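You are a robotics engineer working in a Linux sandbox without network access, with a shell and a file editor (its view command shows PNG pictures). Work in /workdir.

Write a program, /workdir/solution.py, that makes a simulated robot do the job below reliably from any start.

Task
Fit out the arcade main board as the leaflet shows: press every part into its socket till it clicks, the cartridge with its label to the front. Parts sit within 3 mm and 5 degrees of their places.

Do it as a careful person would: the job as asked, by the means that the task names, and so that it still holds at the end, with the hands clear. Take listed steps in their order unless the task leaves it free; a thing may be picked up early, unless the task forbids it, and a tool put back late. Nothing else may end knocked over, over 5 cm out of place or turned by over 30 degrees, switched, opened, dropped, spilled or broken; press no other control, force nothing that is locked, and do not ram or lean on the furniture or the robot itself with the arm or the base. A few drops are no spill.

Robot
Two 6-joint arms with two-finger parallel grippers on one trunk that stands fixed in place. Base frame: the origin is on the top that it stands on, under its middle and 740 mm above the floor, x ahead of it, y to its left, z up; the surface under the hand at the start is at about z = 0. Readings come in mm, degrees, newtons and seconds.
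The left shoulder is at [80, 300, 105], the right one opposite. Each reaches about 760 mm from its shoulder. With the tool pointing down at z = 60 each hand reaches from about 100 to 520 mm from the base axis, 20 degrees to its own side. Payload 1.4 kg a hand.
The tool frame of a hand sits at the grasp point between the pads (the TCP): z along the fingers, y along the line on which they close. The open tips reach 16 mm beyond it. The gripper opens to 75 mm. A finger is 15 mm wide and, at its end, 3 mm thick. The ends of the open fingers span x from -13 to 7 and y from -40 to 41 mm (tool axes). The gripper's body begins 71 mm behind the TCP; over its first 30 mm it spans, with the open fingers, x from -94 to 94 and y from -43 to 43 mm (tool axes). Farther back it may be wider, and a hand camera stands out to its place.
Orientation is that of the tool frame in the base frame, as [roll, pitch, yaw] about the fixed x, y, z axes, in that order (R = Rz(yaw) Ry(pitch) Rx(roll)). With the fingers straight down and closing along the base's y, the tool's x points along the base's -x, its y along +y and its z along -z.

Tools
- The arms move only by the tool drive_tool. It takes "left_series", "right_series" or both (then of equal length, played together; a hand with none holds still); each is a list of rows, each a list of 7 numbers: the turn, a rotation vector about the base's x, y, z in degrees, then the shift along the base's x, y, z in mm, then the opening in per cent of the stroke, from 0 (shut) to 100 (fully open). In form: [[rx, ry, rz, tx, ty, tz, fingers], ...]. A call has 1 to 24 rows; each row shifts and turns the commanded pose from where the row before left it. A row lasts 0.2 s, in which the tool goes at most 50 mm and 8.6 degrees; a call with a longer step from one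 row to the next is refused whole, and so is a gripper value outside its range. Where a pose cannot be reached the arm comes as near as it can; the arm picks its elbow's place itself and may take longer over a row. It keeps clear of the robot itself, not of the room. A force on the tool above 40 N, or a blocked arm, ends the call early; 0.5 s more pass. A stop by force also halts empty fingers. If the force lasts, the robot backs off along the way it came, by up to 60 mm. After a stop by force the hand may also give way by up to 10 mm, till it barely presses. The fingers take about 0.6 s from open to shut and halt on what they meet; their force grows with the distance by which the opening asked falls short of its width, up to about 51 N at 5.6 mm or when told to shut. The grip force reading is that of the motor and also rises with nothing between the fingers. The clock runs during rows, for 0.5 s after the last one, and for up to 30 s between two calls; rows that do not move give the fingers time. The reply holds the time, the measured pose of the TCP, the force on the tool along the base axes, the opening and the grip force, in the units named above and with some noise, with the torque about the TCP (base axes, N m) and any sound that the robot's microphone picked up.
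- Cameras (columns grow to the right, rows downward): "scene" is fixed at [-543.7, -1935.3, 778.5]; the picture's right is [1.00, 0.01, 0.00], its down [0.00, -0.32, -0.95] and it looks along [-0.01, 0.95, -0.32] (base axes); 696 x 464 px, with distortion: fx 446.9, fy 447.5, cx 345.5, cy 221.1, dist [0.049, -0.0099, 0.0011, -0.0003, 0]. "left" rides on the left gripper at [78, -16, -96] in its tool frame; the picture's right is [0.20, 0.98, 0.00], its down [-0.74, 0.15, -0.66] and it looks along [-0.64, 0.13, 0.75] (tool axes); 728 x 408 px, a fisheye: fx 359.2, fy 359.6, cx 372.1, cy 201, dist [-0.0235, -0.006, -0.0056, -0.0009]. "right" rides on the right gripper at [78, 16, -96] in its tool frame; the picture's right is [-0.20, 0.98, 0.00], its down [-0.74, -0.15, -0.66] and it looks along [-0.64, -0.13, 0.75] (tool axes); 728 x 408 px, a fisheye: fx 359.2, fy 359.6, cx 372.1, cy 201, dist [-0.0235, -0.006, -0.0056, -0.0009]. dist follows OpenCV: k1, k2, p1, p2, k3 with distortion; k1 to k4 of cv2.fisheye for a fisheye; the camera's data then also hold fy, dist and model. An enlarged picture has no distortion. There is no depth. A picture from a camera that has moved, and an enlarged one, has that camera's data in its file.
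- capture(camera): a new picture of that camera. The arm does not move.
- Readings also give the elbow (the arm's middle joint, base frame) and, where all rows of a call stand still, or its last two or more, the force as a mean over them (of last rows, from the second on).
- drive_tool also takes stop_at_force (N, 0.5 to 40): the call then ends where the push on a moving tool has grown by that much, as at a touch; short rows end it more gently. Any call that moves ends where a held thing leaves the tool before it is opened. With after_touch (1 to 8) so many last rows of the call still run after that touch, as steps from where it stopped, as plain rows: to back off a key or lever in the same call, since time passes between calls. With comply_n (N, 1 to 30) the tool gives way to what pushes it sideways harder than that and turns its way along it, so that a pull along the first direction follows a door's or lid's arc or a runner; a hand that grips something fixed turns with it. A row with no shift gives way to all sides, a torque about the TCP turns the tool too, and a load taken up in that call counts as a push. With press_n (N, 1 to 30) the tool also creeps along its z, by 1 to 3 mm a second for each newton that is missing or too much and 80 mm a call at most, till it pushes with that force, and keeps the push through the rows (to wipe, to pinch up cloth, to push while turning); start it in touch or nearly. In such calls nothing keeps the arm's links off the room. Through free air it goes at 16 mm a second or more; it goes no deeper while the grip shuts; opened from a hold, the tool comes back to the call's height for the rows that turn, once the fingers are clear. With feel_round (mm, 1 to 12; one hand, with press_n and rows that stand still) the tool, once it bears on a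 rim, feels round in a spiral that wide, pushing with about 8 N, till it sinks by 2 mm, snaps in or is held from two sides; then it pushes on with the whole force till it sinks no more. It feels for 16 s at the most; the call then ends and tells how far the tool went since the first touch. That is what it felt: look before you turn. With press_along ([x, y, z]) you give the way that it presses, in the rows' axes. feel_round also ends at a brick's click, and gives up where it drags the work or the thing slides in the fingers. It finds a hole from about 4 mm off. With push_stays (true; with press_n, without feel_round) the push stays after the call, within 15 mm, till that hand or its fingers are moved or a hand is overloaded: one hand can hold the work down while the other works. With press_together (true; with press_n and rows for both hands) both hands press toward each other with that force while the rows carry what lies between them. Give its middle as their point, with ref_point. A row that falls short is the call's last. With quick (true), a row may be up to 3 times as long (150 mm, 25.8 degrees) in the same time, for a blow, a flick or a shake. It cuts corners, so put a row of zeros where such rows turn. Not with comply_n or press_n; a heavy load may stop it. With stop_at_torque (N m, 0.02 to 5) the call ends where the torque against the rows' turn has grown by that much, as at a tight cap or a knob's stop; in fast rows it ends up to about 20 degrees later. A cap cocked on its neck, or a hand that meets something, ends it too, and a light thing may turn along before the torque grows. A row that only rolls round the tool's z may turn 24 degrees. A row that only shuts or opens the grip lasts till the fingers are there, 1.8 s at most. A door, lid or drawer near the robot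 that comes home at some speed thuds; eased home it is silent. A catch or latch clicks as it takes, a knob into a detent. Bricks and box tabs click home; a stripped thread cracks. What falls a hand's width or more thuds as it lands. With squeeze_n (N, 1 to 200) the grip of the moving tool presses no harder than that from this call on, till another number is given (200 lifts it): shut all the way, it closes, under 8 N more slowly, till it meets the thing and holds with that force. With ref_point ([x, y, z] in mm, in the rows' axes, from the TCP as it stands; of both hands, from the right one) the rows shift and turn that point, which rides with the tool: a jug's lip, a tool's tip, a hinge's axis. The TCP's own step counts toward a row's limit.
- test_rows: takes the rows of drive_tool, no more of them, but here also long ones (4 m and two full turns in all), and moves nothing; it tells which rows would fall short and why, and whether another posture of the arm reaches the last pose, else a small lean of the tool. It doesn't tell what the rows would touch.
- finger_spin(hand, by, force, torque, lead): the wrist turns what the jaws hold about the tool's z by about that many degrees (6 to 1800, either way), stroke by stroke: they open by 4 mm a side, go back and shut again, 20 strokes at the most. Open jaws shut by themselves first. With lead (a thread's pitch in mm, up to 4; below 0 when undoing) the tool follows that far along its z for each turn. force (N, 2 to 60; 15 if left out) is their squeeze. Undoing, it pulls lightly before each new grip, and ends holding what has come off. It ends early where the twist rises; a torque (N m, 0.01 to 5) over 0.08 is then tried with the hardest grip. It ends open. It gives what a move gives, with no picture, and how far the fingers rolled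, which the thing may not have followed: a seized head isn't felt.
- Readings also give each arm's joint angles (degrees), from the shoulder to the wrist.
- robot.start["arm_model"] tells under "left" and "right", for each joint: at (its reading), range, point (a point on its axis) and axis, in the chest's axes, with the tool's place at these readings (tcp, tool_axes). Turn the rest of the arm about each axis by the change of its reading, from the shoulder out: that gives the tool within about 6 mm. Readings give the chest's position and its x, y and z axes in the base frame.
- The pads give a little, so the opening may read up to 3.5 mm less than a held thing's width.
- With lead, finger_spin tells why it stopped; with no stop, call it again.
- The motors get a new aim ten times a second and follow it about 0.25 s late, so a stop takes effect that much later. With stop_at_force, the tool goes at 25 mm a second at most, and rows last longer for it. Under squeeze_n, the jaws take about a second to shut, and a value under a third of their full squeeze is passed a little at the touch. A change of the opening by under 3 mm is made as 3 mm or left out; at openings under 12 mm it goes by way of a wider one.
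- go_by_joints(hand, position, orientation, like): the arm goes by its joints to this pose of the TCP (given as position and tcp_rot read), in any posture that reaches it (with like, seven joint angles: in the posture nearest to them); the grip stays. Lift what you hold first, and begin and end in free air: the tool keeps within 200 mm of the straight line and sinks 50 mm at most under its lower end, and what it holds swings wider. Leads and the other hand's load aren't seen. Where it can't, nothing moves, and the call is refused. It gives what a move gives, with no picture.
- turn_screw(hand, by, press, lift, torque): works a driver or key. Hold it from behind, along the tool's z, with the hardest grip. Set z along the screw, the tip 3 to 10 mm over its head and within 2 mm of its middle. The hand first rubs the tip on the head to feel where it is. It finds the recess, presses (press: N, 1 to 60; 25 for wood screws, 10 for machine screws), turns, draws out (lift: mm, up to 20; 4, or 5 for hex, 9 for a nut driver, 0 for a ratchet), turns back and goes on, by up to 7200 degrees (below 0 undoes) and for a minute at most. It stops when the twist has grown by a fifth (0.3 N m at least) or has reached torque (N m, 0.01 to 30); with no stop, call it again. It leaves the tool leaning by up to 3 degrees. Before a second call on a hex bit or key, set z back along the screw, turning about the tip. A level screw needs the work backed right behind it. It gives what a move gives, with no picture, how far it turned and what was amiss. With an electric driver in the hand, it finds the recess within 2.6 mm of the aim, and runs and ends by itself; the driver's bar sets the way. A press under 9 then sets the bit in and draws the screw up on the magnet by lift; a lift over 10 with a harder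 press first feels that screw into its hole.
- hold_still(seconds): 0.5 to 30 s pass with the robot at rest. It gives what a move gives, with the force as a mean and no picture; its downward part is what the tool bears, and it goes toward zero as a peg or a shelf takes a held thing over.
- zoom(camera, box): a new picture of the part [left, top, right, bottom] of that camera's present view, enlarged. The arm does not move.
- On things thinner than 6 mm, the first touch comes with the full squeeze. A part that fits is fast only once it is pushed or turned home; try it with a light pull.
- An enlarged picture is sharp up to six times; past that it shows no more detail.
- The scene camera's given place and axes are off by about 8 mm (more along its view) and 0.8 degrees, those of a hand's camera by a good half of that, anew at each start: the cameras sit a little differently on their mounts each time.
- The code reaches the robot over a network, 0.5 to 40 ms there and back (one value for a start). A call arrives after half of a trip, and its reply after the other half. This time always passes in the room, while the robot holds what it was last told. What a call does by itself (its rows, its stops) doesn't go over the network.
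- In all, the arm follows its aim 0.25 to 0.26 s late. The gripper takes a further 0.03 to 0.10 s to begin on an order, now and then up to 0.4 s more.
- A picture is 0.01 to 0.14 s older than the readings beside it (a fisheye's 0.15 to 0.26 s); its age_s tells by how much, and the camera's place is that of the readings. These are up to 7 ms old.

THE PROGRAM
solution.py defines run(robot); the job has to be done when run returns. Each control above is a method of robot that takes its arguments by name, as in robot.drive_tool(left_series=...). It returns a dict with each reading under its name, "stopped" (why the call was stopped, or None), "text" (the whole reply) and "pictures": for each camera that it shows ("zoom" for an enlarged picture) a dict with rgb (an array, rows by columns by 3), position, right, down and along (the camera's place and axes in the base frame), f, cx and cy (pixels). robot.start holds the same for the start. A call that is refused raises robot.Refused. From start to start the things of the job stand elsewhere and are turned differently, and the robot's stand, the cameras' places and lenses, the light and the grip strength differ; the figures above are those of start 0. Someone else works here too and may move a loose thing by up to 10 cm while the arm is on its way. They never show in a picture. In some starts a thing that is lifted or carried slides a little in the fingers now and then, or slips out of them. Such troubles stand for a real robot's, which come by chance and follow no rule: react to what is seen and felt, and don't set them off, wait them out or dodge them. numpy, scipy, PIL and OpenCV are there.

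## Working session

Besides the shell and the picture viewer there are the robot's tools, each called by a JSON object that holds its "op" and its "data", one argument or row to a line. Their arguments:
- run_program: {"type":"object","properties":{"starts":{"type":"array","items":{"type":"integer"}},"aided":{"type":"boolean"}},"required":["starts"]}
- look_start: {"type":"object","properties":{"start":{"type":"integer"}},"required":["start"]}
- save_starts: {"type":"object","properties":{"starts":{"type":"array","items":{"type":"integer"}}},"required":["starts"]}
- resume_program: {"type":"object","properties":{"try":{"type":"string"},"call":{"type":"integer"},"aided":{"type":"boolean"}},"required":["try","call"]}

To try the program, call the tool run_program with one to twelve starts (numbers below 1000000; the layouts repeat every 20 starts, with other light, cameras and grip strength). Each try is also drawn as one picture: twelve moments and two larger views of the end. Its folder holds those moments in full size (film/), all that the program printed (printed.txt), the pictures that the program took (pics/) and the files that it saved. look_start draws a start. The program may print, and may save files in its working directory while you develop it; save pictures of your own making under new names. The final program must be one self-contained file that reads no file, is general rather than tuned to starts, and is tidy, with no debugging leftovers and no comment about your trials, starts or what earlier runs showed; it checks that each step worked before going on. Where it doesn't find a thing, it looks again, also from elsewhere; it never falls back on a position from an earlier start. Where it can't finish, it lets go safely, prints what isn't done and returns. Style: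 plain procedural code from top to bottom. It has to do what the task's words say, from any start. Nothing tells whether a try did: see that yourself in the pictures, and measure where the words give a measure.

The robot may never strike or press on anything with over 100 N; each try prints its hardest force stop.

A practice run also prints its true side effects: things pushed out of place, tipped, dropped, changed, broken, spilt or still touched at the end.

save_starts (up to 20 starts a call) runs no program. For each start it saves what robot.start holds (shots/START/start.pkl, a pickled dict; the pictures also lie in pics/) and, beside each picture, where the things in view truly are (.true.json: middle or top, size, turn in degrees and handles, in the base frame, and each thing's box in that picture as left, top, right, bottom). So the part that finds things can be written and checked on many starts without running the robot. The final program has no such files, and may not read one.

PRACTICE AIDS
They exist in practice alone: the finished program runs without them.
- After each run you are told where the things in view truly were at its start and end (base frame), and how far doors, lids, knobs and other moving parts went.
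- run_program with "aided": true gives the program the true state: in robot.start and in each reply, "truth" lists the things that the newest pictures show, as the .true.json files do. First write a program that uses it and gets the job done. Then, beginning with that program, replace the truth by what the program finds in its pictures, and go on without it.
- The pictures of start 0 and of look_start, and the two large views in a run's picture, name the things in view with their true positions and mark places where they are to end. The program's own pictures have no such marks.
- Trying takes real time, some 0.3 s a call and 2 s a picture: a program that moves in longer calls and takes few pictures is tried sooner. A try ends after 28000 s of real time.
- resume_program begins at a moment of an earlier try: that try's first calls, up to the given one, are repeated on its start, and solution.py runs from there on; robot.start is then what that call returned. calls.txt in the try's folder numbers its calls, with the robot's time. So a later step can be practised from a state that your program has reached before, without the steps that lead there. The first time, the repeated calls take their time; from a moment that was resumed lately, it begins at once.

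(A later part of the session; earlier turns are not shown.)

View /workdir/v/starts0.png

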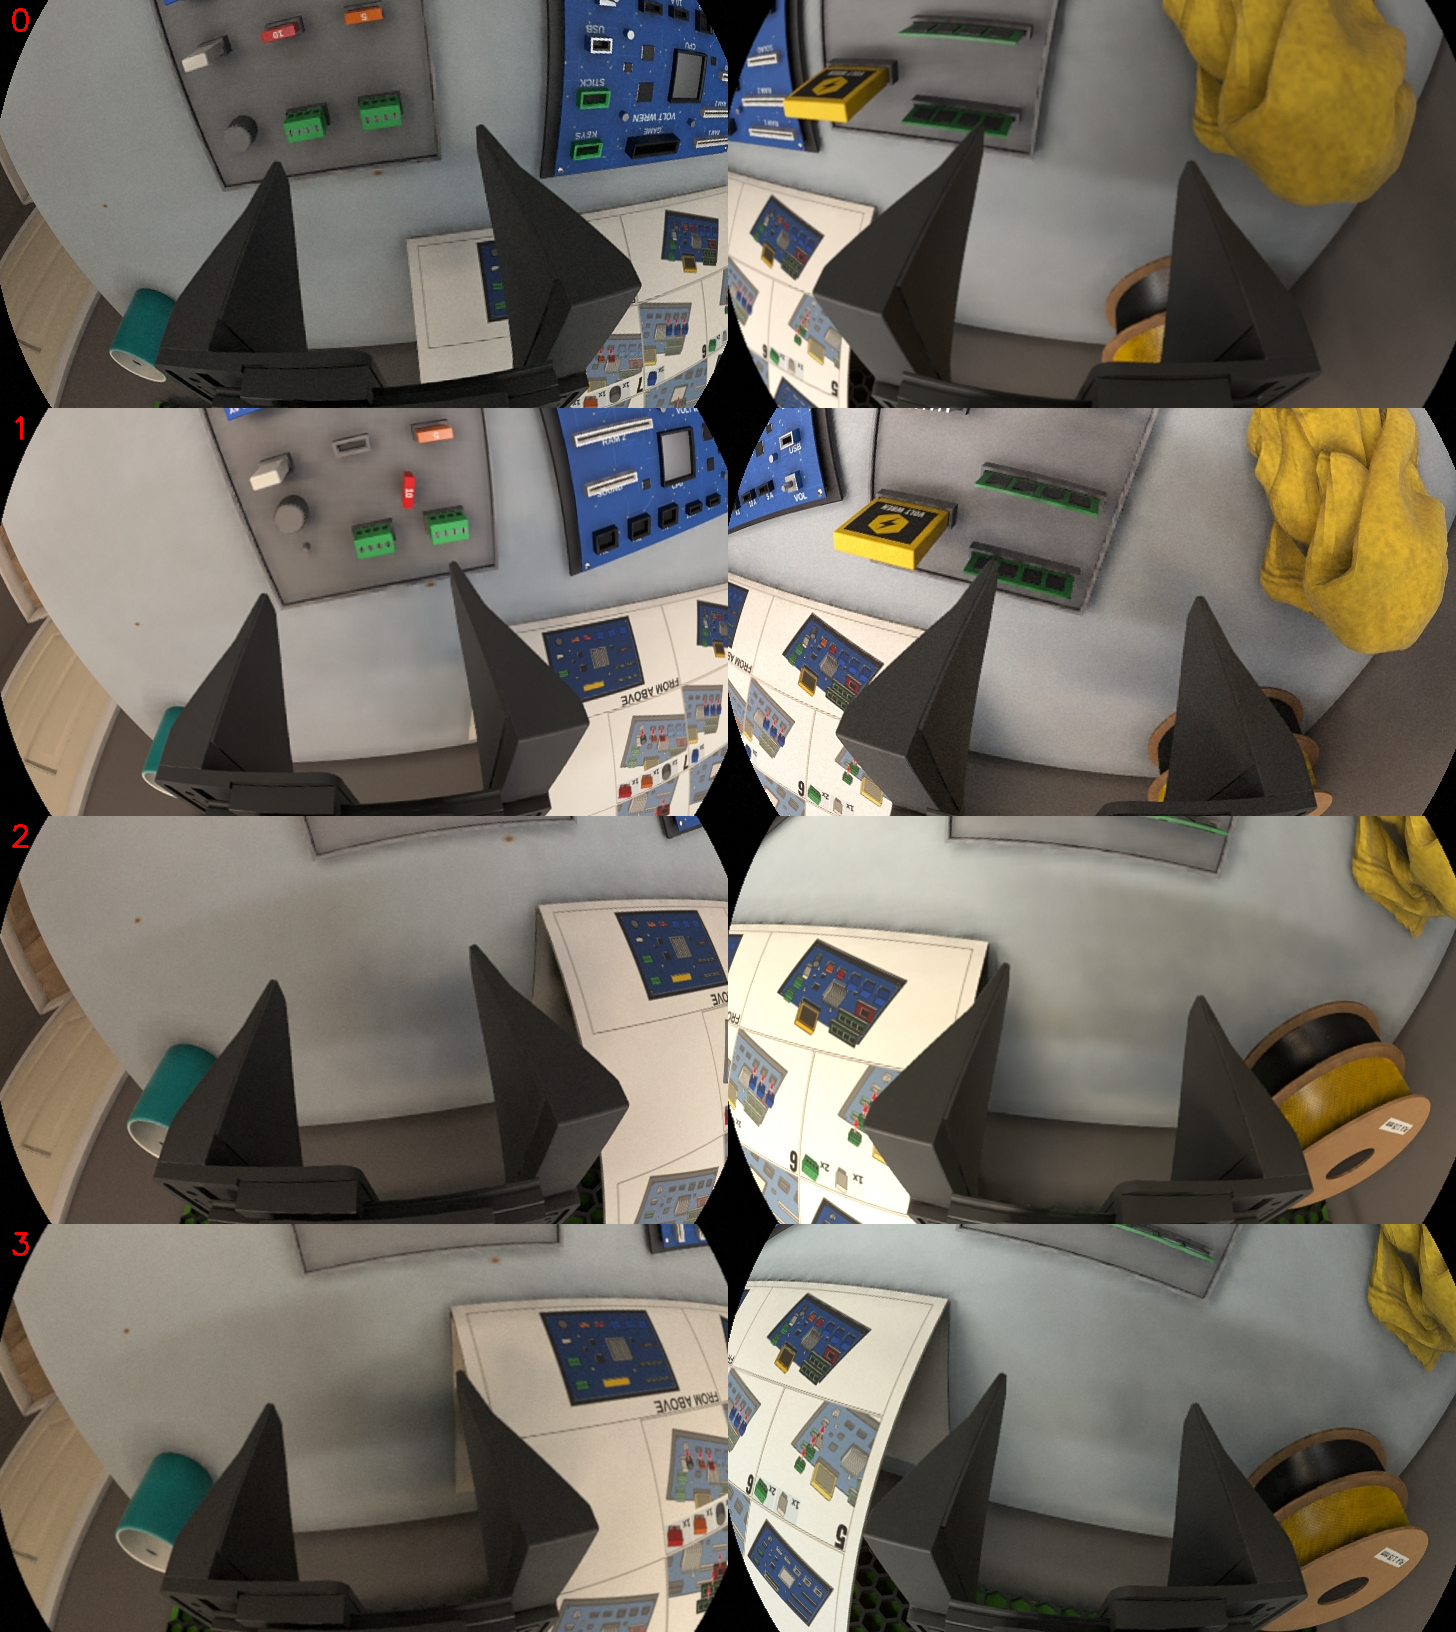

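```bash
cd /workdir; mkdir -p dev; cat > dev/explore1.py <<'EOF'
import numpy as np, pickle, cv2
from scipy.spatial.transform import Rotation as Rot
DOWN = np.diag([-1.,1,-1])
def run(robot):
    S = {'r': robot.start}
    def pose(h):
        r=S['r']; return np.array(r[h+'_position'],float), Rot.from_euler('xyz', r[h+'_tcp_rot'], degrees=True).as_matrix()
    cmd={h:pose(h) for h in ('left','right')}
    def go(h,p,R,g=100):
        p0,R0=cmd[h]
        d=np.array(p)-p0; rv=Rot.from_matrix(R@R0.T).as_rotvec(degrees=True)
        n=int(max(np.linalg.norm(d)/35,np.linalg.norm(rv)/7,1))+1
        rows=[list(rv/n)+list(d/n)+[g]]*n+[[0]*6+[g]]*2
        S['r']=robot.drive_tool(**{h+'_series':[[float(v) for v in r] for r in rows]})
        cmd[h]=(np.array(p,float),R)
        print(h,'cmd',p,'got',S['r'][h+'_position'],S['r'][h+'_tcp_rot'],S['r']['stopped'], list(S['r'].get('pictures',{})))
    def ry(a): return Rot.from_euler('y',a,degrees=True).as_matrix()
    def rz(a): return Rot.from_euler('z',a,degrees=True).as_matrix()
    go('right',[330,-60,220],DOWN)
    print(S['r']['text'])
    r=robot.capture(camera='right'); print(r['text']); print(r.keys())
    for box in ([182,0,546,204],[182,204,546,408],[300,200,480,300]):
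        r=robot.zoom(camera='right',box=box); print(r['text']); print({k:(v if k!='rgb' else v.shape) for k,v in r['pictures']['zoom'].items()})
    # look straight down at the board
    go('right',[330,-53,200],ry(35)@DOWN)
    robot.capture(camera='right')
    robot.zoom(camera='right',box=[150,50,600,350])
    go('right',[330,-345,200],ry(35)@DOWN)
    robot.capture(camera='right')
    robot.zoom(camera='right',box=[150,50,600,350])
    go('left',[330,200,200],ry(35)@DOWN)
    robot.capture(camera='left')
    robot.zoom(camera='left',box=[150,50,600,350])
    go('left',[330,300,200],DOWN)
    go('right',[420,-60,250],ry(-45)@DOWN)
    robot.capture(camera='right')
    go('right',[380,-60,150],ry(-10)@DOWN)
    robot.capture(camera='right')
    robot.zoom(camera='scene',box=[520,170,696,290])
EOF
cp dev/explore1.py solution.py
```

```text
(no output)
```

{"op": "run_program", "data": {
  "starts": [0]
}}

```text
start 0: the program ran to its end; ended at 12 s after 20 calls; force stops 0; side effects: none; picture: runs/003_start0/film.png
truly, at the start (base frame, mm): arcade main board middle [408.0, -53.0, 16.0], turned -89.0 degrees; volume knob middle [420.0, -393.0, 14.0], turned -90.0 degrees; large heat sink middle [325.0, 143.0, 17.0], turned -90.0 degrees; memory card middle [436.0, 221.0, 21.0], turned -90.0 degrees; memory card middle [380.0, 221.0, 21.0], turned -90.0 degrees; sound card middle [320.0, 227.0, 23.0], turned -90.0 degrees; blue relay middle [310.0, -297.0, 20.0], turned -90.0 degrees; blue relay middle [310.0, -345.0, 20.0], turned -90.0 degrees; blue relay middle [310.0, -393.0, 20.0], turned -90.0 degrees; red fuse middle [358.0, -345.0, 16.0], turned -90.0 degrees; orange fuse middle [358.0, -297.0, 16.0], turned -90.0 degrees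; terminal plug middle [420.0, -297.0, 17.0], turned -90.0 degrees; terminal plug middle [420.0, -345.0, 17.0], turned -90.0 degrees; wireless dongle middle [358.0, -393.0, 23.0], turned -90.0 degrees; game cartridge middle [415.0, 140.0, 36.0], turned -90.0 degrees; component tray middle [370.0, -345.0, 7.0], turned -90.0 degrees
truly, at the end (base frame, mm): arcade main board middle [408.0, -53.0, 16.0], turned -89.0 degrees; volume knob middle [420.0, -393.0, 14.0], turned -90.0 degrees; large heat sink middle [325.0, 143.0, 17.0], turned -90.0 degrees; memory card middle [436.0, 221.0, 21.0], turned -90.0 degrees; memory card middle [380.0, 221.0, 21.0], turned -90.0 degrees; sound card middle [320.0, 227.0, 23.0], turned -90.0 degrees; blue relay middle [310.0, -297.0, 20.0], turned -90.0 degrees; blue relay middle [310.0, -345.0, 20.0], turned -90.0 degrees; blue relay middle [310.0, -393.0, 20.0], turned -90.0 degrees; red fuse middle [358.0, -345.0, 16.0], turned -90.0 degrees; orange fuse middle [358.0, -297.0, 16.0], turned -90.0 degrees; terminal plug middle [420.0, -297.0, 17.0], turned -90.0 degrees; terminal plug middle [420.0, -345.0, 17.0], turned -90.0 degrees; wireless dongle middle [358.0, -393.0, 23.0], turned -90.0 degrees; game cartridge middle [415.0, 140.0, 36.0], turned -90.0 degrees; yellow t-shirt middle [349.0, 417.0, 32.0], its own corners (two of the hem, then the upper outer ends) [[345.0, 496.0, 1.0], [353.0, 424.0, 1.0], [251.0, 368.0, 1.0], [426.0, 472.0, 1.0]], the middle of its top edge [327.0, 333.0, 5.0], 20% lying open
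right cmd [330, -60, 220] got [374.1, -208.9, 152.7] [179.8, -1.0, -179.9] None []
clock: 1.4
left_position: [396.6, 296.5, 116.5]
left_tcp_rot: [-179.8, -0.8, 180.0]
left_contact_force: [0.8, 0.4, 0.0]
left_ft_torque: [-0.02, -0.02, 0.01]
left_grip_width: 74.9
left_grip_force: 0.1
left_joint angles: [0.4, 25.1, 0.0, 75.8, 79.8, 89.8, 0.4]
left_elbow: [192.0, 299.1, 343.9]
right_position: [374.1, -208.9, 152.7]
right_tcp_rot: [179.8, -1.0, -179.9]
right_contact_force: [0.9, 0.4, 0.0]
right_ft_torque: [0.01, -0.04, 0.04]
right_grip_width: 74.9
right_grip_force: 0.1
right_joint angles: [14.1, 23.5, 0.0, 70.0, 87.4, 89.6, 14.1]
right_elbow: [180.8, -268.9, 347.1]
right hand out of reach, approached as far as the arm can: row 4 (row 4: joint 4 at its end (1 is at the shoulder); short by 34.0 mm and 0.0 degrees)
right joints allow a turn about the tool's z of: [100.0, -140.0]
chest position: [0.0, 0.1, 105.0]
chest axes: [[1.0, 0.0, 0.0], [0.0, 1.0, 0.0], [0.0, 0.0, 1.0]]
taken
dict_keys(['stopped', 'text', 'taken', 'pictures'])
1.56 times; it has an f, cx and cy of its own
{'position': array([ 297.1, -193.2,  251.4]), 'right': array([ 0.2035,  0.9791, -0.0015]), 'down': array([ 0.7495, -0.1548,  0.6437]), 'along': array([ 0.6299, -0.132 , -0.7653]), 'f': 561.1, 'cx': 384.4, 'cy': 564.3, 'age_s': 0.19, 'rgb': (728, 728, 3)}
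1.55 times; it has an f, cx and cy of its own
{'position': array([ 297.1, -193.2,  251.4]), 'right': array([ 0.2034,  0.9791, -0.0015]), 'down': array([ 0.7495, -0.1547,  0.6436]), 'along': array([ 0.6299, -0.132 , -0.7654]), 'f': 555.6, 'cx': 384.6, 'cy': 152.3, 'age_s': 0.186, 'rgb': (728, 728, 3)}
3.83 times; it has an f, cx and cy of its own
{'position': array([ 297.1, -193.2,  251.4]), 'right': array([ 0.2034,  0.9791, -0.0015]), 'down': array([ 0.7496, -0.1547,  0.6435]), 'along': array([ 0.6298, -0.1319, -0.7654]), 'f': 1376.2, 'cx': 288.3, 'cy': 164.1, 'age_s': 0.183, 'rgb': (728, 728, 3)}
right cmd [330, -53, 200] got [374.5, -208.8, 153.0] [179.8, -0.8, 179.9] None []
right cmd [330, -345, 200] got [372.7, -412.3, 154.9] [-179.8, -0.3, 179.9] None []
left cmd [330, 200, 200] got [386.2, 282.6, 129.1] [-179.8, -5.3, 179.8] None []
left cmd [330, 300, 200] got [386.6, 382.2, 128.3] [179.8, 28.4, -179.8] None []
right cmd [420, -60, 250] got [461.2, -127.2, 207.5] [176.3, 79.8, 176.5] None []
right cmd [380, -60, 150] got [419.8, -127.6, 104.8] [179.7, 45.0, 179.8] None []
```

```bash
cd /workdir; ls runs/003_start0 runs/003_start0/pics; cat runs/003_start0/calls.txt | cut -c1-250
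```

```text
runs/003_start0:
calls.txt
film
film.png
pics
printed.txt
solution.py

runs/003_start0/pics:
000_left.json
000_left.png
000_right.json
000_right.png
000_scene.json
000_scene.png
002_right.json
002_right.png
003_zoom.json
003_zoom.png
004_zoom.json
004_zoom.png
005_zoom.json
005_zoom.png
007_right.json
007_right.png
008_zoom.json
008_zoom.png
010_right.json
010_right.png
011_zoom.json
011_zoom.png
013_left.json
013_left.png
014_zoom.json
014_zoom.png
018_right.json
018_right.png
021_right.json
021_right.png
022_zoom.json
022_zoom.png
1 1.4 s drive_tool
2 1.4 s capture
3 1.4 s zoom
4 1.4 s zoom
5 1.4 s zoom
6 2.2 s drive_tool
7 2.2 s capture
8 2.2 s zoom
9 4.1 s drive_tool
10 4.1 s capture
11 4.1 s zoom
12 4.9 s drive_tool
13 4.9 s capture
14 4.9 s zoom
15 7.0 s drive_tool
16 10.3 s drive_tool
17 10.3 s capture
18 12.5 s drive_tool
19 12.5 s capture
20 12.5 s zoom
```

View /workdir/runs/003_start0/film.png

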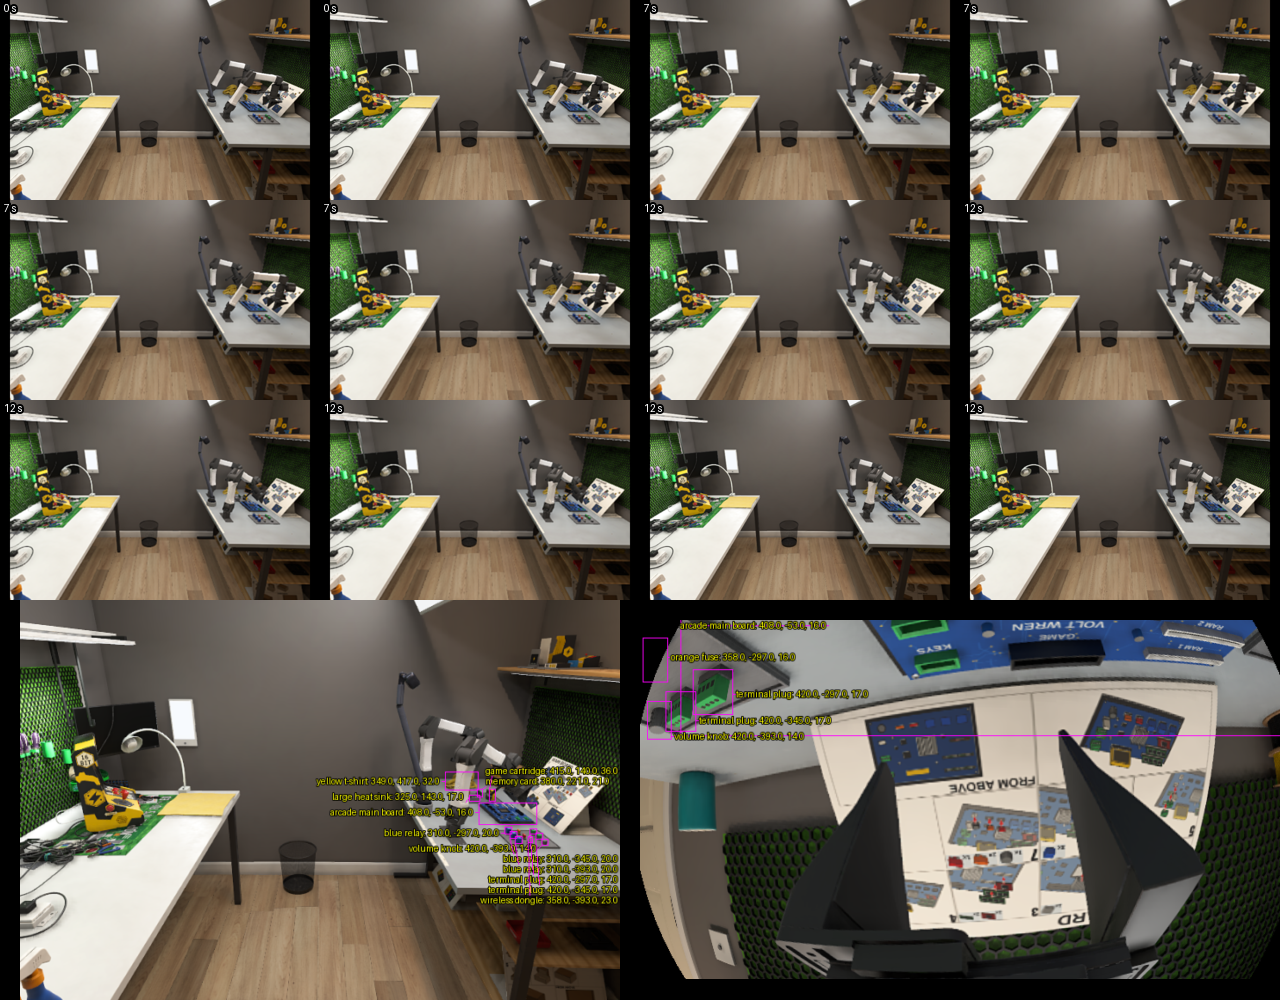

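```bash
cd /workdir; cat > dev/kin.py <<'EOF'
import numpy as np, pickle
from scipy.spatial.transform import Rotation as Rot
DOWN = np.diag([-1.,1,-1])
def rot(axis, deg):
    a=np.asarray(axis,float); return Rot.from_rotvec(a/np.linalg.norm(a)*np.radians(deg)).as_matrix()
def rx(a): return rot([1,0,0],a)
def ry(a): return rot([0,1,0],a)
def rz(a): return rot([0,0,1],a)
JJ=[0,1,3,4,5,6]
class Arm:
    def __init__(s,start,h):
        m=start['arm_model'][h]; c=np.array(start['chest position'])
        s.at=np.array(m['at'])[JJ]; s.rng=np.array(m['range'])[JJ]
        s.pt=np.array(m['point'])[JJ]+c; ax=np.array(m['axis'])[JJ]; s.ax=ax/np.linalg.norm(ax,axis=1)[:,None]
        s.tcp=np.array(m['tcp'])+c; u,_,v=np.linalg.svd(np.array(m['tool_axes']).T); s.R=u@v
    def fk(s,q,jac=False):
        R=np.eye(3);t=np.zeros(3);A=[];P=[]
        for i in range(6):
            A.append(R@s.ax[i]);P.append(R@s.pt[i]+t)
            Ri=rot(s.ax[i],q[i]-s.at[i]); t=t+R@(s.pt[i]-Ri@s.pt[i]); R=R@Ri
        p=R@s.tcp+t
        if jac:
            A=np.array(A);P=np.array(P)
            return p,R@s.R,np.vstack([np.cross(A,p-P).T,A.T]),P
        return p,R@s.R
    def ik(s,p,R,q0=None):
        q=np.array(s.at if q0 is None else q0,float)
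        W=np.array([1,1,1,200,200,200.])
        for it in range(60):
            pp,RR,J,_=s.fk(q,True)
            e=np.r_[p-pp,Rot.from_matrix(R@RR.T).as_rotvec()]*W
            if np.linalg.norm(e)<1e-2:break
            J=J*W[:,None]
            d=np.degrees(np.linalg.solve(J.T@J+25*np.eye(6),J.T@e))
            q+=d/max(1,abs(d).max()/20)
        mg=min((q-s.rng[:,0]).min(),(s.rng[:,1]-q).min())
        return q,(mg if np.linalg.norm(e)<.5 else -99)
if __name__=='__main__':
    st=pickle.load(open('shots/0/start.pkl','rb'))
    a=Arm(st,'right')
    print(a.fk(np.array([14.1, 23.5,70.0, 87.4, 89.6, 14.1])))
    for tilt in (0,-10,-20,10,20):
      print('tilt',tilt)
      for z in (20,60,100,140,180,220):
        print(z,[ (r,int(a.ik(np.array([60+r,-300,z]),ry(tilt)@DOWN)[1])) for r in range(100,650,50)])
EOF
python3 dev/kin.py
```

```text
(array([ 374.27602582, -208.76120475,  152.50666358]), array([[-9.99856176e-01,  1.14371928e-04, -1.69591823e-02],
       [ 6.29439262e-05,  9.99995399e-01,  3.03296042e-03],
       [ 1.69594512e-02,  3.03145673e-03, -9.99851583e-01]]))
tilt 0
20 [(100, 26), (150, 34), (200, 37), (250, 36), (300, 33), (350, 28), (400, 21), (450, 8), (500, -99), (550, -99), (600, -99)]
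60 [(100, 20), (150, 25), (200, 27), (250, 27), (300, 24), (350, 20), (400, 12), (450, -3), (500, -99), (550, -99), (600, -99)]
100 [(100, 10), (150, 15), (200, 17), (250, 18), (300, 15), (350, 11), (400, 3), (450, -99), (500, -99), (550, -99), (600, -99)]
140 [(100, 2), (150, 6), (200, 8), (250, 8), (300, 6), (350, 1), (400, -9), (450, -99), (500, -99), (550, -99), (600, -99)]
180 [(100, -6), (150, -2), (200, 0), (250, 0), (300, -2), (350, -9), (400, -99), (450, -99), (500, -99), (550, -99), (600, -99)]
220 [(100, -14), (150, -11), (200, -9), (250, -10), (300, -14), (350, -29), (400, -99), (450, -99), (500, -99), (550, -99), (600, -99)]
tilt -10
20 [(100, 21), (150, 28), (200, 37), (250, 46), (300, 45), (350, 41), (400, 36), (450, 29), (500, 14), (550, -99), (600, -99)]
60 [(100, 22), (150, 30), (200, 34), (250, 36), (300, 35), (350, 33), (400, 28), (450, 20), (500, -99), (550, -99), (600, -99)]
100 [(100, 13), (150, 20), (200, 25), (250, 27), (300, 26), (350, 24), (400, 19), (450, 10), (500, -99), (550, -99), (600, -99)]
140 [(100, 5), (150, 12), (200, 16), (250, 18), (300, 17), (350, 15), (400, 9), (450, -5), (500, -99), (550, -99), (600, -99)]
180 [(100, -1), (150, 3), (200, 7), (250, 8), (300, 8), (350, 5), (400, -2), (450, -99), (500, -99), (550, -99), (600, -99)]
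220 [(100, -9), (150, -4), (200, -1), (250, 0), (300, -1), (350, -6), (400, -99), (450, -99), (500, -99), (550, -99), (600, -99)]
tilt -20
20 [(100, 17), (150, 21), (200, 28), (250, 37), (300, 48), (350, 55), (400, 52), (450, 46), (500, 38), (550, 20), (600, -99)]
60 [(100, 23), (150, 30), (200, 36), (250, 44), (300, 47), (350, 46), (400, 43), (450, 38), (500, 29), (550, -99), (600, -99)]
100 [(100, 16), (150, 25), (200, 32), (250, 36), (300, 38), (350, 37), (400, 34), (450, 29), (500, 18), (550, -99), (600, -99)]
140 [(100, 9), (150, 17), (200, 23), (250, 27), (300, 28), (350, 28), (400, 25), (450, 19), (500, -99), (550, -99), (600, -99)]
180 [(100, 2), (150, 9), (200, 15), (250, 18), (300, 19), (350, 19), (400, 15), (450, 6), (500, -99), (550, -99), (600, -99)]
220 [(100, -4), (150, 1), (200, 6), (250, 9), (300, 10), (350, 8), (400, 3), (450, -99), (500, -99), (550, -99), (600, -99)]
tilt 10
20 [(100, 28), (150, 30), (200, 29), (250, 26), (300, 21), (350, 15), (400, 4), (450, -99), (500, -99), (550, -99), (600, -99)]
60 [(100, 17), (150, 19), (200, 19), (250, 17), (300, 13), (350, 6), (400, -5), (450, -99), (500, -99), (550, -99), (600, -99)]
100 [(100, 7), (150, 10), (200, 10), (250, 9), (300, 5), (350, -2), (400, -22), (450, -99), (500, -99), (550, -99), (600, -99)]
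140 [(100, -1), (150, 1), (200, 1), (250, 0), (300, -4), (350, -12), (400, -99), (450, -99), (500, -99), (550, -99), (600, -99)]
180 [(100, -10), (150, -7), (200, -7), (250, -9), (300, -14), (350, -29), (400, -99), (450, -99), (500, -99), (550, -99), (600, -99)]
220 [(100, -19), (150, -16), (200, -17), (250, -19), (300, -27), (350, -99), (400, -99), (450, -99), (500, -99), (550, -99), (600, -99)]
tilt 20
20 [(100, 24), (150, 24), (200, 21), (250, 16), (300, 10), (350, 1), (400, -99), (450, -99), (500, -99), (550, -99), (600, -99)]
60 [(100, 14), (150, 14), (200, 12), (250, 8), (300, 2), (350, -7), (400, -99), (450, -99), (500, -99), (550, -99), (600, -99)]
100 [(100, 4), (150, 5), (200, 3), (250, 0), (300, -5), (350, -17), (400, -99), (450, -99), (500, -99), (550, -99), (600, -99)]
140 [(100, -5), (150, -4), (200, -5), (250, -8), (300, -15), (350, -34), (400, -99), (450, -99), (500, -99), (550, -99), (600, -99)]
180 [(100, -14), (150, -13), (200, -14), (250, -18), (300, -26), (350, -99), (400, -99), (450, -99), (500, -99), (550, -99), (600, -99)]
220 [(100, -23), (150, -22), (200, -24), (250, -29), (300, -99), (350, -99), (400, -99), (450, -99), (500, -99), (550, -99), (600, -99)]
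```

View /workdir/runs/003_start0/pics/022_zoom.png

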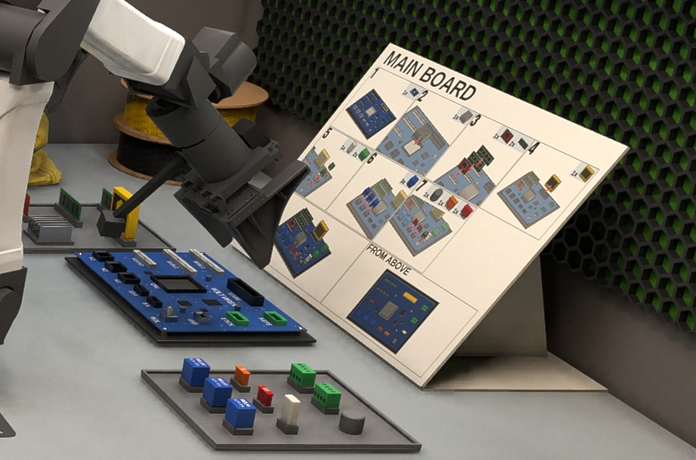

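```bash
cd /workdir; cat > dev/base0.py <<'EOF'
class Bot:
    def __init__(s,robot):
        s.robot=robot; s.r=robot.start
        s.arm={h:Arm(robot.start,h) for h in ('left','right')}
        s.cmd={h:s.pose(h) for h in ('left','right')}
    def pose(s,h):
        r=s.r; return np.array(r[h+'_position'],float), Rot.from_euler('xyz', r[h+'_tcp_rot'], degrees=True).as_matrix()
    def go(s,h,p,R,g=100,step=35,**kw):
        p0,R0=s.cmd[h]; p=np.array(p,float)
        q,mg=s.arm[h].ik(p,R,np.array(s.r[h+'_joint angles'])[JJ])
        d=p-p0; rv=Rot.from_matrix(R@R0.T).as_rotvec(degrees=True)
        n=int(max(np.linalg.norm(d)/step,np.linalg.norm(rv)/7,0))+1
        rows=[list(rv/n)+list(d/n)+[g]]*n+[[0]*6+[g]]*2
        s.r=s.robot.drive_tool(**{h+'_series':[[float(v) for v in r] for r in rows]},**kw)
        s.cmd[h]=(p,R)
        pm,Rm=s.pose(h)
        print(h,'cmd',p.round(1),'margin',int(mg),'err',(pm-p).round(1),Rot.from_matrix(Rm@R.T).as_rotvec(degrees=True).round(1),'F',s.r[h+'_contact_force'],s.r['stopped'])
        if 'out of reach' in s.r['text']:
            print(s.r['text']); s.cmd[h]=(pm,Rm)
EOF
cat > dev/e2.py <<'EOF'
def run(robot):
    b=Bot(robot)
    b.go('right',[330,-200,150],ry(-20)@DOWN)
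    b.go('right',[430,-80,300],ry(-50)@DOWN)
    robot.capture(camera='right')
    for box in ([200,0,400,200],[350,0,550,200],[500,0,700,200]):
        robot.zoom(camera='right',box=box)
    b.go('right',[480,-50,330],ry(-55)@DOWN)
    robot.capture(camera='right')
    for box in ([200,0,400,200],[350,0,550,200],[500,0,700,200]):
        robot.zoom(camera='right',box=box)
    b.go('right',[330,-200,150],ry(-20)@DOWN)
    b.go('right',[250,-300,130],DOWN)
    for box in ([590,170,696,280],[600,180,650,230],[640,190,690,240],[590,220,660,270],[525,215,610,265]):
        robot.zoom(camera='scene',box=box)
    b.go('right',[400,-60,150],ry(-8)@DOWN)
    robot.capture(camera='right')
    robot.zoom(camera='right',box=[170,0,570,200])
    b.go('right',[340,-60,150],ry(-8)@DOWN)
    robot.capture(camera='right')
    robot.zoom(camera='right',box=[170,0,570,200])
    b.go('right',[340,-345,150],ry(-8)@DOWN)
    robot.capture(camera='right')
    robot.zoom(camera='right',box=[170,0,570,200])
    b.go('left',[330,185,150],ry(-8)@DOWN)
    robot.capture(camera='left')
    robot.zoom(camera='left',box=[170,0,570,200])
EOF
sed '/^if __name__/,$d' dev/kin.py > dev/kin0.py; cat dev/kin0.py dev/base0.py dev/e2.py > solution.py
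```

```text
(no output)
```

{"op": "run_program", "data": {
  "starts": [0]
}}

```text
start 0: the program ran to its end; ended at 19 s after 30 calls; force stops 0; side effects: none; picture: runs/004_start0/film.png
truly, at the start (base frame, mm): arcade main board middle [408.0, -53.0, 16.0], turned -89.0 degrees; volume knob middle [420.0, -393.0, 14.0], turned -90.0 degrees; large heat sink middle [325.0, 143.0, 17.0], turned -90.0 degrees; memory card middle [436.0, 221.0, 21.0], turned -90.0 degrees; memory card middle [380.0, 221.0, 21.0], turned -90.0 degrees; sound card middle [320.0, 227.0, 23.0], turned -90.0 degrees; blue relay middle [310.0, -297.0, 20.0], turned -90.0 degrees; blue relay middle [310.0, -345.0, 20.0], turned -90.0 degrees; blue relay middle [310.0, -393.0, 20.0], turned -90.0 degrees; red fuse middle [358.0, -345.0, 16.0], turned -90.0 degrees; orange fuse middle [358.0, -297.0, 16.0], turned -90.0 degrees; terminal plug middle [420.0, -297.0, 17.0], turned -90.0 degrees; terminal plug middle [420.0, -345.0, 17.0], turned -90.0 degrees; wireless dongle middle [358.0, -393.0, 23.0], turned -90.0 degrees; game cartridge middle [415.0, 140.0, 36.0], turned -90.0 degrees; component tray middle [370.0, -345.0, 7.0], turned -90.0 degrees
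truly, at the end (base frame, mm): arcade main board middle [408.0, -53.0, 16.0], turned -89.0 degrees; volume knob middle [420.0, -393.0, 14.0], turned -90.0 degrees; large heat sink middle [325.0, 143.0, 17.0], turned -90.0 degrees; memory card middle [436.0, 221.0, 21.0], turned -90.0 degrees; memory card middle [380.0, 221.0, 21.0], turned -90.0 degrees; sound card middle [320.0, 227.0, 23.0], turned -90.0 degrees; blue relay middle [310.0, -297.0, 20.0], turned -90.0 degrees; blue relay middle [310.0, -345.0, 20.0], turned -90.0 degrees; blue relay middle [310.0, -393.0, 20.0], turned -90.0 degrees; red fuse middle [358.0, -345.0, 16.0], turned -90.0 degrees; orange fuse middle [358.0, -297.0, 16.0], turned -90.0 degrees; terminal plug middle [420.0, -297.0, 17.0], turned -90.0 degrees; terminal plug middle [420.0, -345.0, 17.0], turned -90.0 degrees; wireless dongle middle [358.0, -393.0, 23.0], turned -90.0 degrees; game cartridge middle [415.0, 140.0, 36.0], turned -90.0 degrees; component tray middle [370.0, -345.0, 7.0], turned -90.0 degrees
right cmd [ 330. -200.  150.] margin 25 err [ 1.8  0.4 -0.9] [ 0.2  0.2 -0. ] F [1.8, -0.1, 1.6] None
right cmd [430. -80. 300.] margin 22 err [ 0.6 -1.6  1.2] [ 0.6 -0.1 -0. ] F [1.0, 0.0, 1.2] None
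right cmd [480. -50. 330.] margin -99 err [-0.1  0.1 -2.6] [ 0.5 -0.  -0. ] F [-1.9, -0.3, -0.8] None
right cmd [ 330. -200.  150.] margin 25 err [-0.9 -0.2  0.9] [-0.5  0.2  0. ] F [0.9, 2.4, 1.4] None
right cmd [ 250. -300.  130.] margin 10 err [ 1.6 -2.1  1.6] [-0.3 -0.5 -0. ] F [-0.1, 2.3, -0.3] None
right cmd [400. -60. 150.] margin -1 err [ 0.2 -2.3 -0.8] [ 0.5 -0.4 -0.1] F [-2.8, -1.7, -1.7] None
right cmd [340. -60. 150.] margin 6 err [ 1.  -1.2 -2.8] [ 0.   0.6 -0.1] F [1.6, 1.6, 0.6] None
right cmd [ 340. -345.  150.] margin 13 err [-1.6 -0.7 -0.5] [-0.3  0.1 -0.2] F [-0.3, 0.3, 0.6] None
left cmd [330. 185. 150.] margin 13 err [0.6 0.5 0.7] [-0.4  0.4 -0.2] F [-1.9, 1.1, -2.4] None
```

```bash
cd /workdir; ls runs/004_start0/pics/*.png | xargs -n1 basename | tr '\n' ' '; cat > dev/mont.py <<'EOF'
import sys,cv2,numpy as np
# mont.py out cols width files... (suffix :r rotates by 180)
out=sys.argv[1];cols=int(sys.argv[2]);w=int(sys.argv[3]);ims=[]
for f in sys.argv[4:]:
    r=f.endswith(':r'); f=f[:-2] if r else f
    a=cv2.imread(f)
    if r:a=cv2.rotate(a,cv2.ROTATE_180)
    if w and a.shape[1]!=w: a=cv2.resize(a,(w,int(a.shape[0]*w/a.shape[1])),interpolation=cv2.INTER_AREA if w<a.shape[1] else cv2.INTER_CUBIC)
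    cv2.putText(a,f.split('/')[-1][:-4],(4,14),0,.5,(0,255,255),1)
    ims.append(a)
W=max(a.shape[1] for a in ims);rows=[]
for i in range(0,len(ims),cols):
    g=ims[i:i+cols];H=max(a.shape[0] for a in g)
    r=np.zeros((H,W*cols,3),np.uint8)
    for j,a in enumerate(g): r[:a.shape[0],j*W:j*W+a.shape[1]]=a
    rows.append(r)
cv2.imwrite(out,np.vstack(rows))
EOF
P=runs/004_start0/pics; python3 dev/mont.py v/a.png 2 0 $P/003_right.png:r $P/004_zoom.png:r $P/005_zoom.png:r $P/006_zoom.png:r
```

```text
000_left.png 000_right.png 000_scene.png 003_right.png 004_zoom.png 005_zoom.png 006_zoom.png 009_right.png 010_zoom.png 011_zoom.png 012_zoom.png 015_zoom.png 016_zoom.png 017_zoom.png 018_zoom.png 019_zoom.png 022_right.png 023_zoom.png 025_right.png 026_zoom.png 028_right.png 029_zoom.png 032_left.png 033_zoom.png 
```

View /workdir/v/a.png

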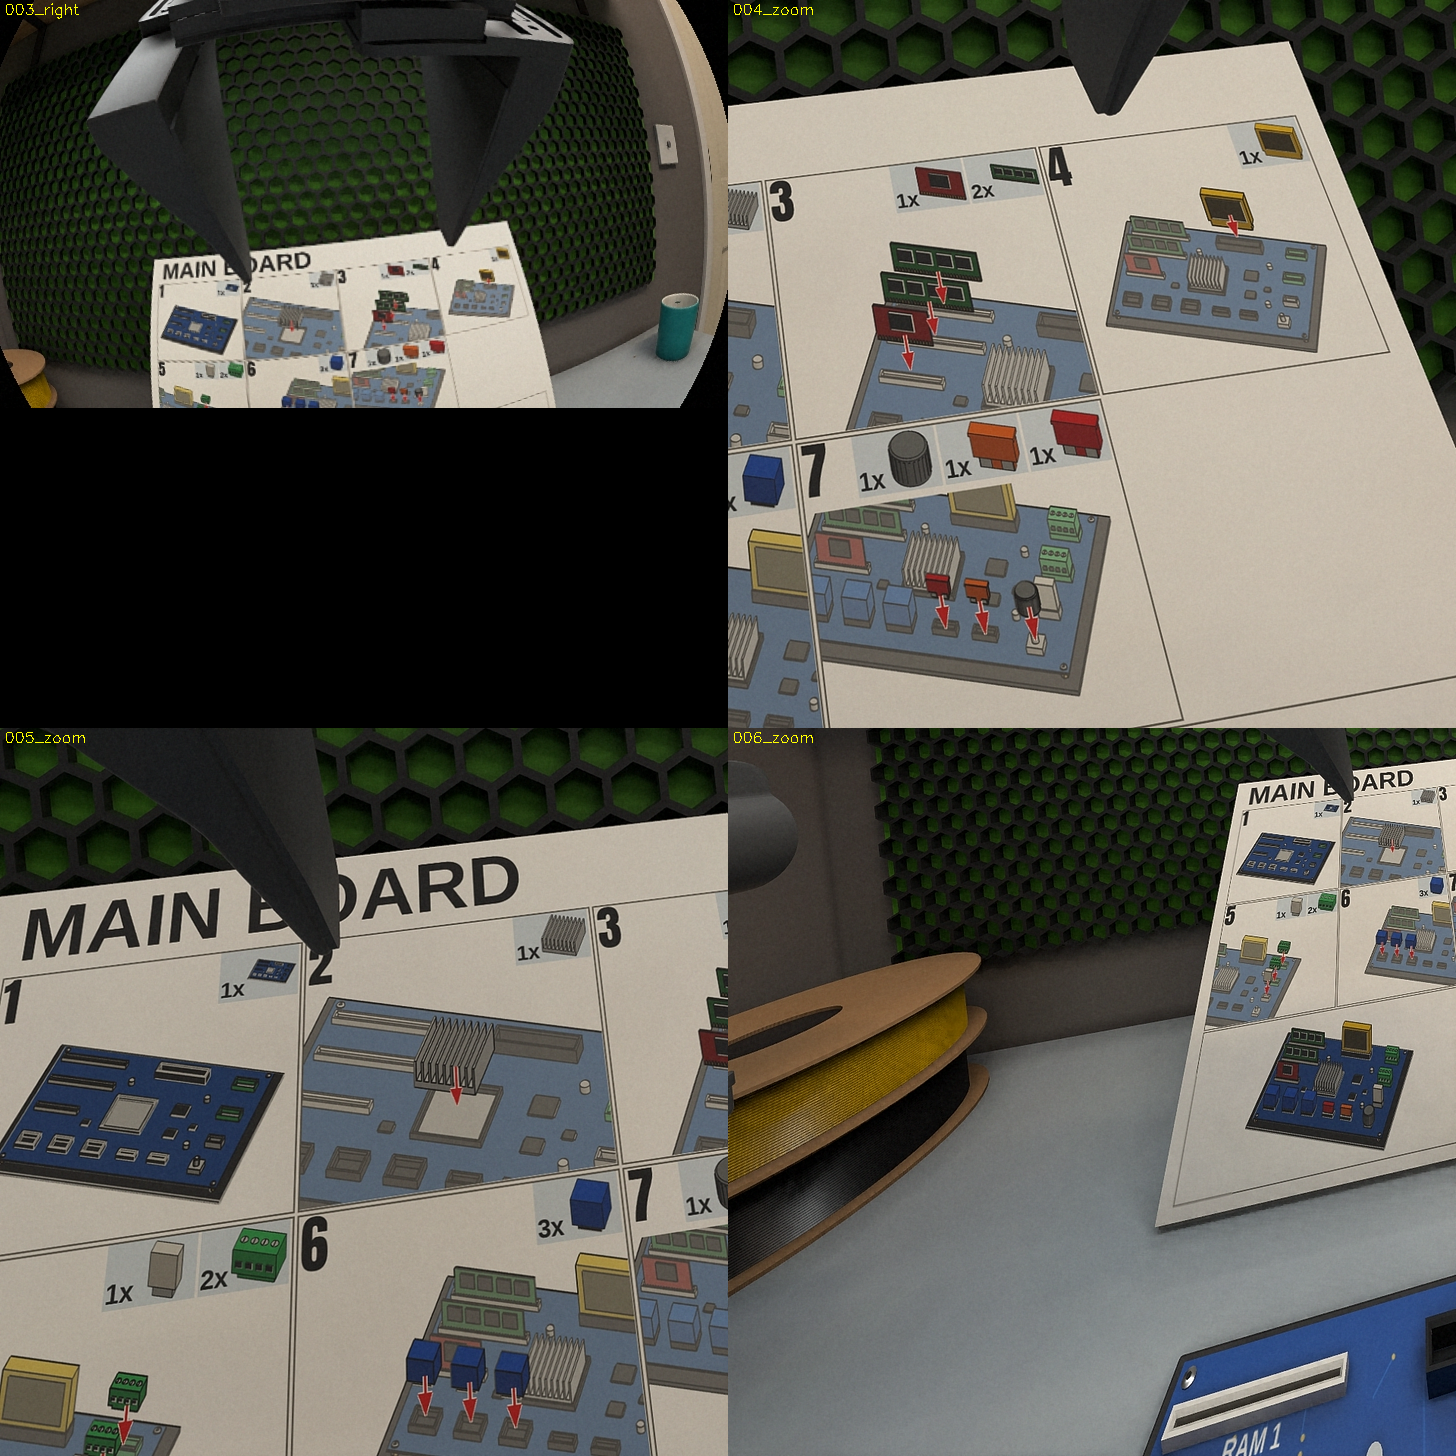

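```bash
cd /workdir; P=runs/004_start0/pics; python3 dev/mont.py v/a.png 2 0 $P/023_zoom.png:r $P/026_zoom.png:r $P/029_zoom.png:r $P/033_zoom.png:r; python3 dev/mont.py v/b.png 2 0 $P/022_right.png:r $P/025_right.png:r $P/028_right.png:r $P/032_left.png:r $P/019_zoom.png $P/018_zoom.png
```

```text
(no output)
```

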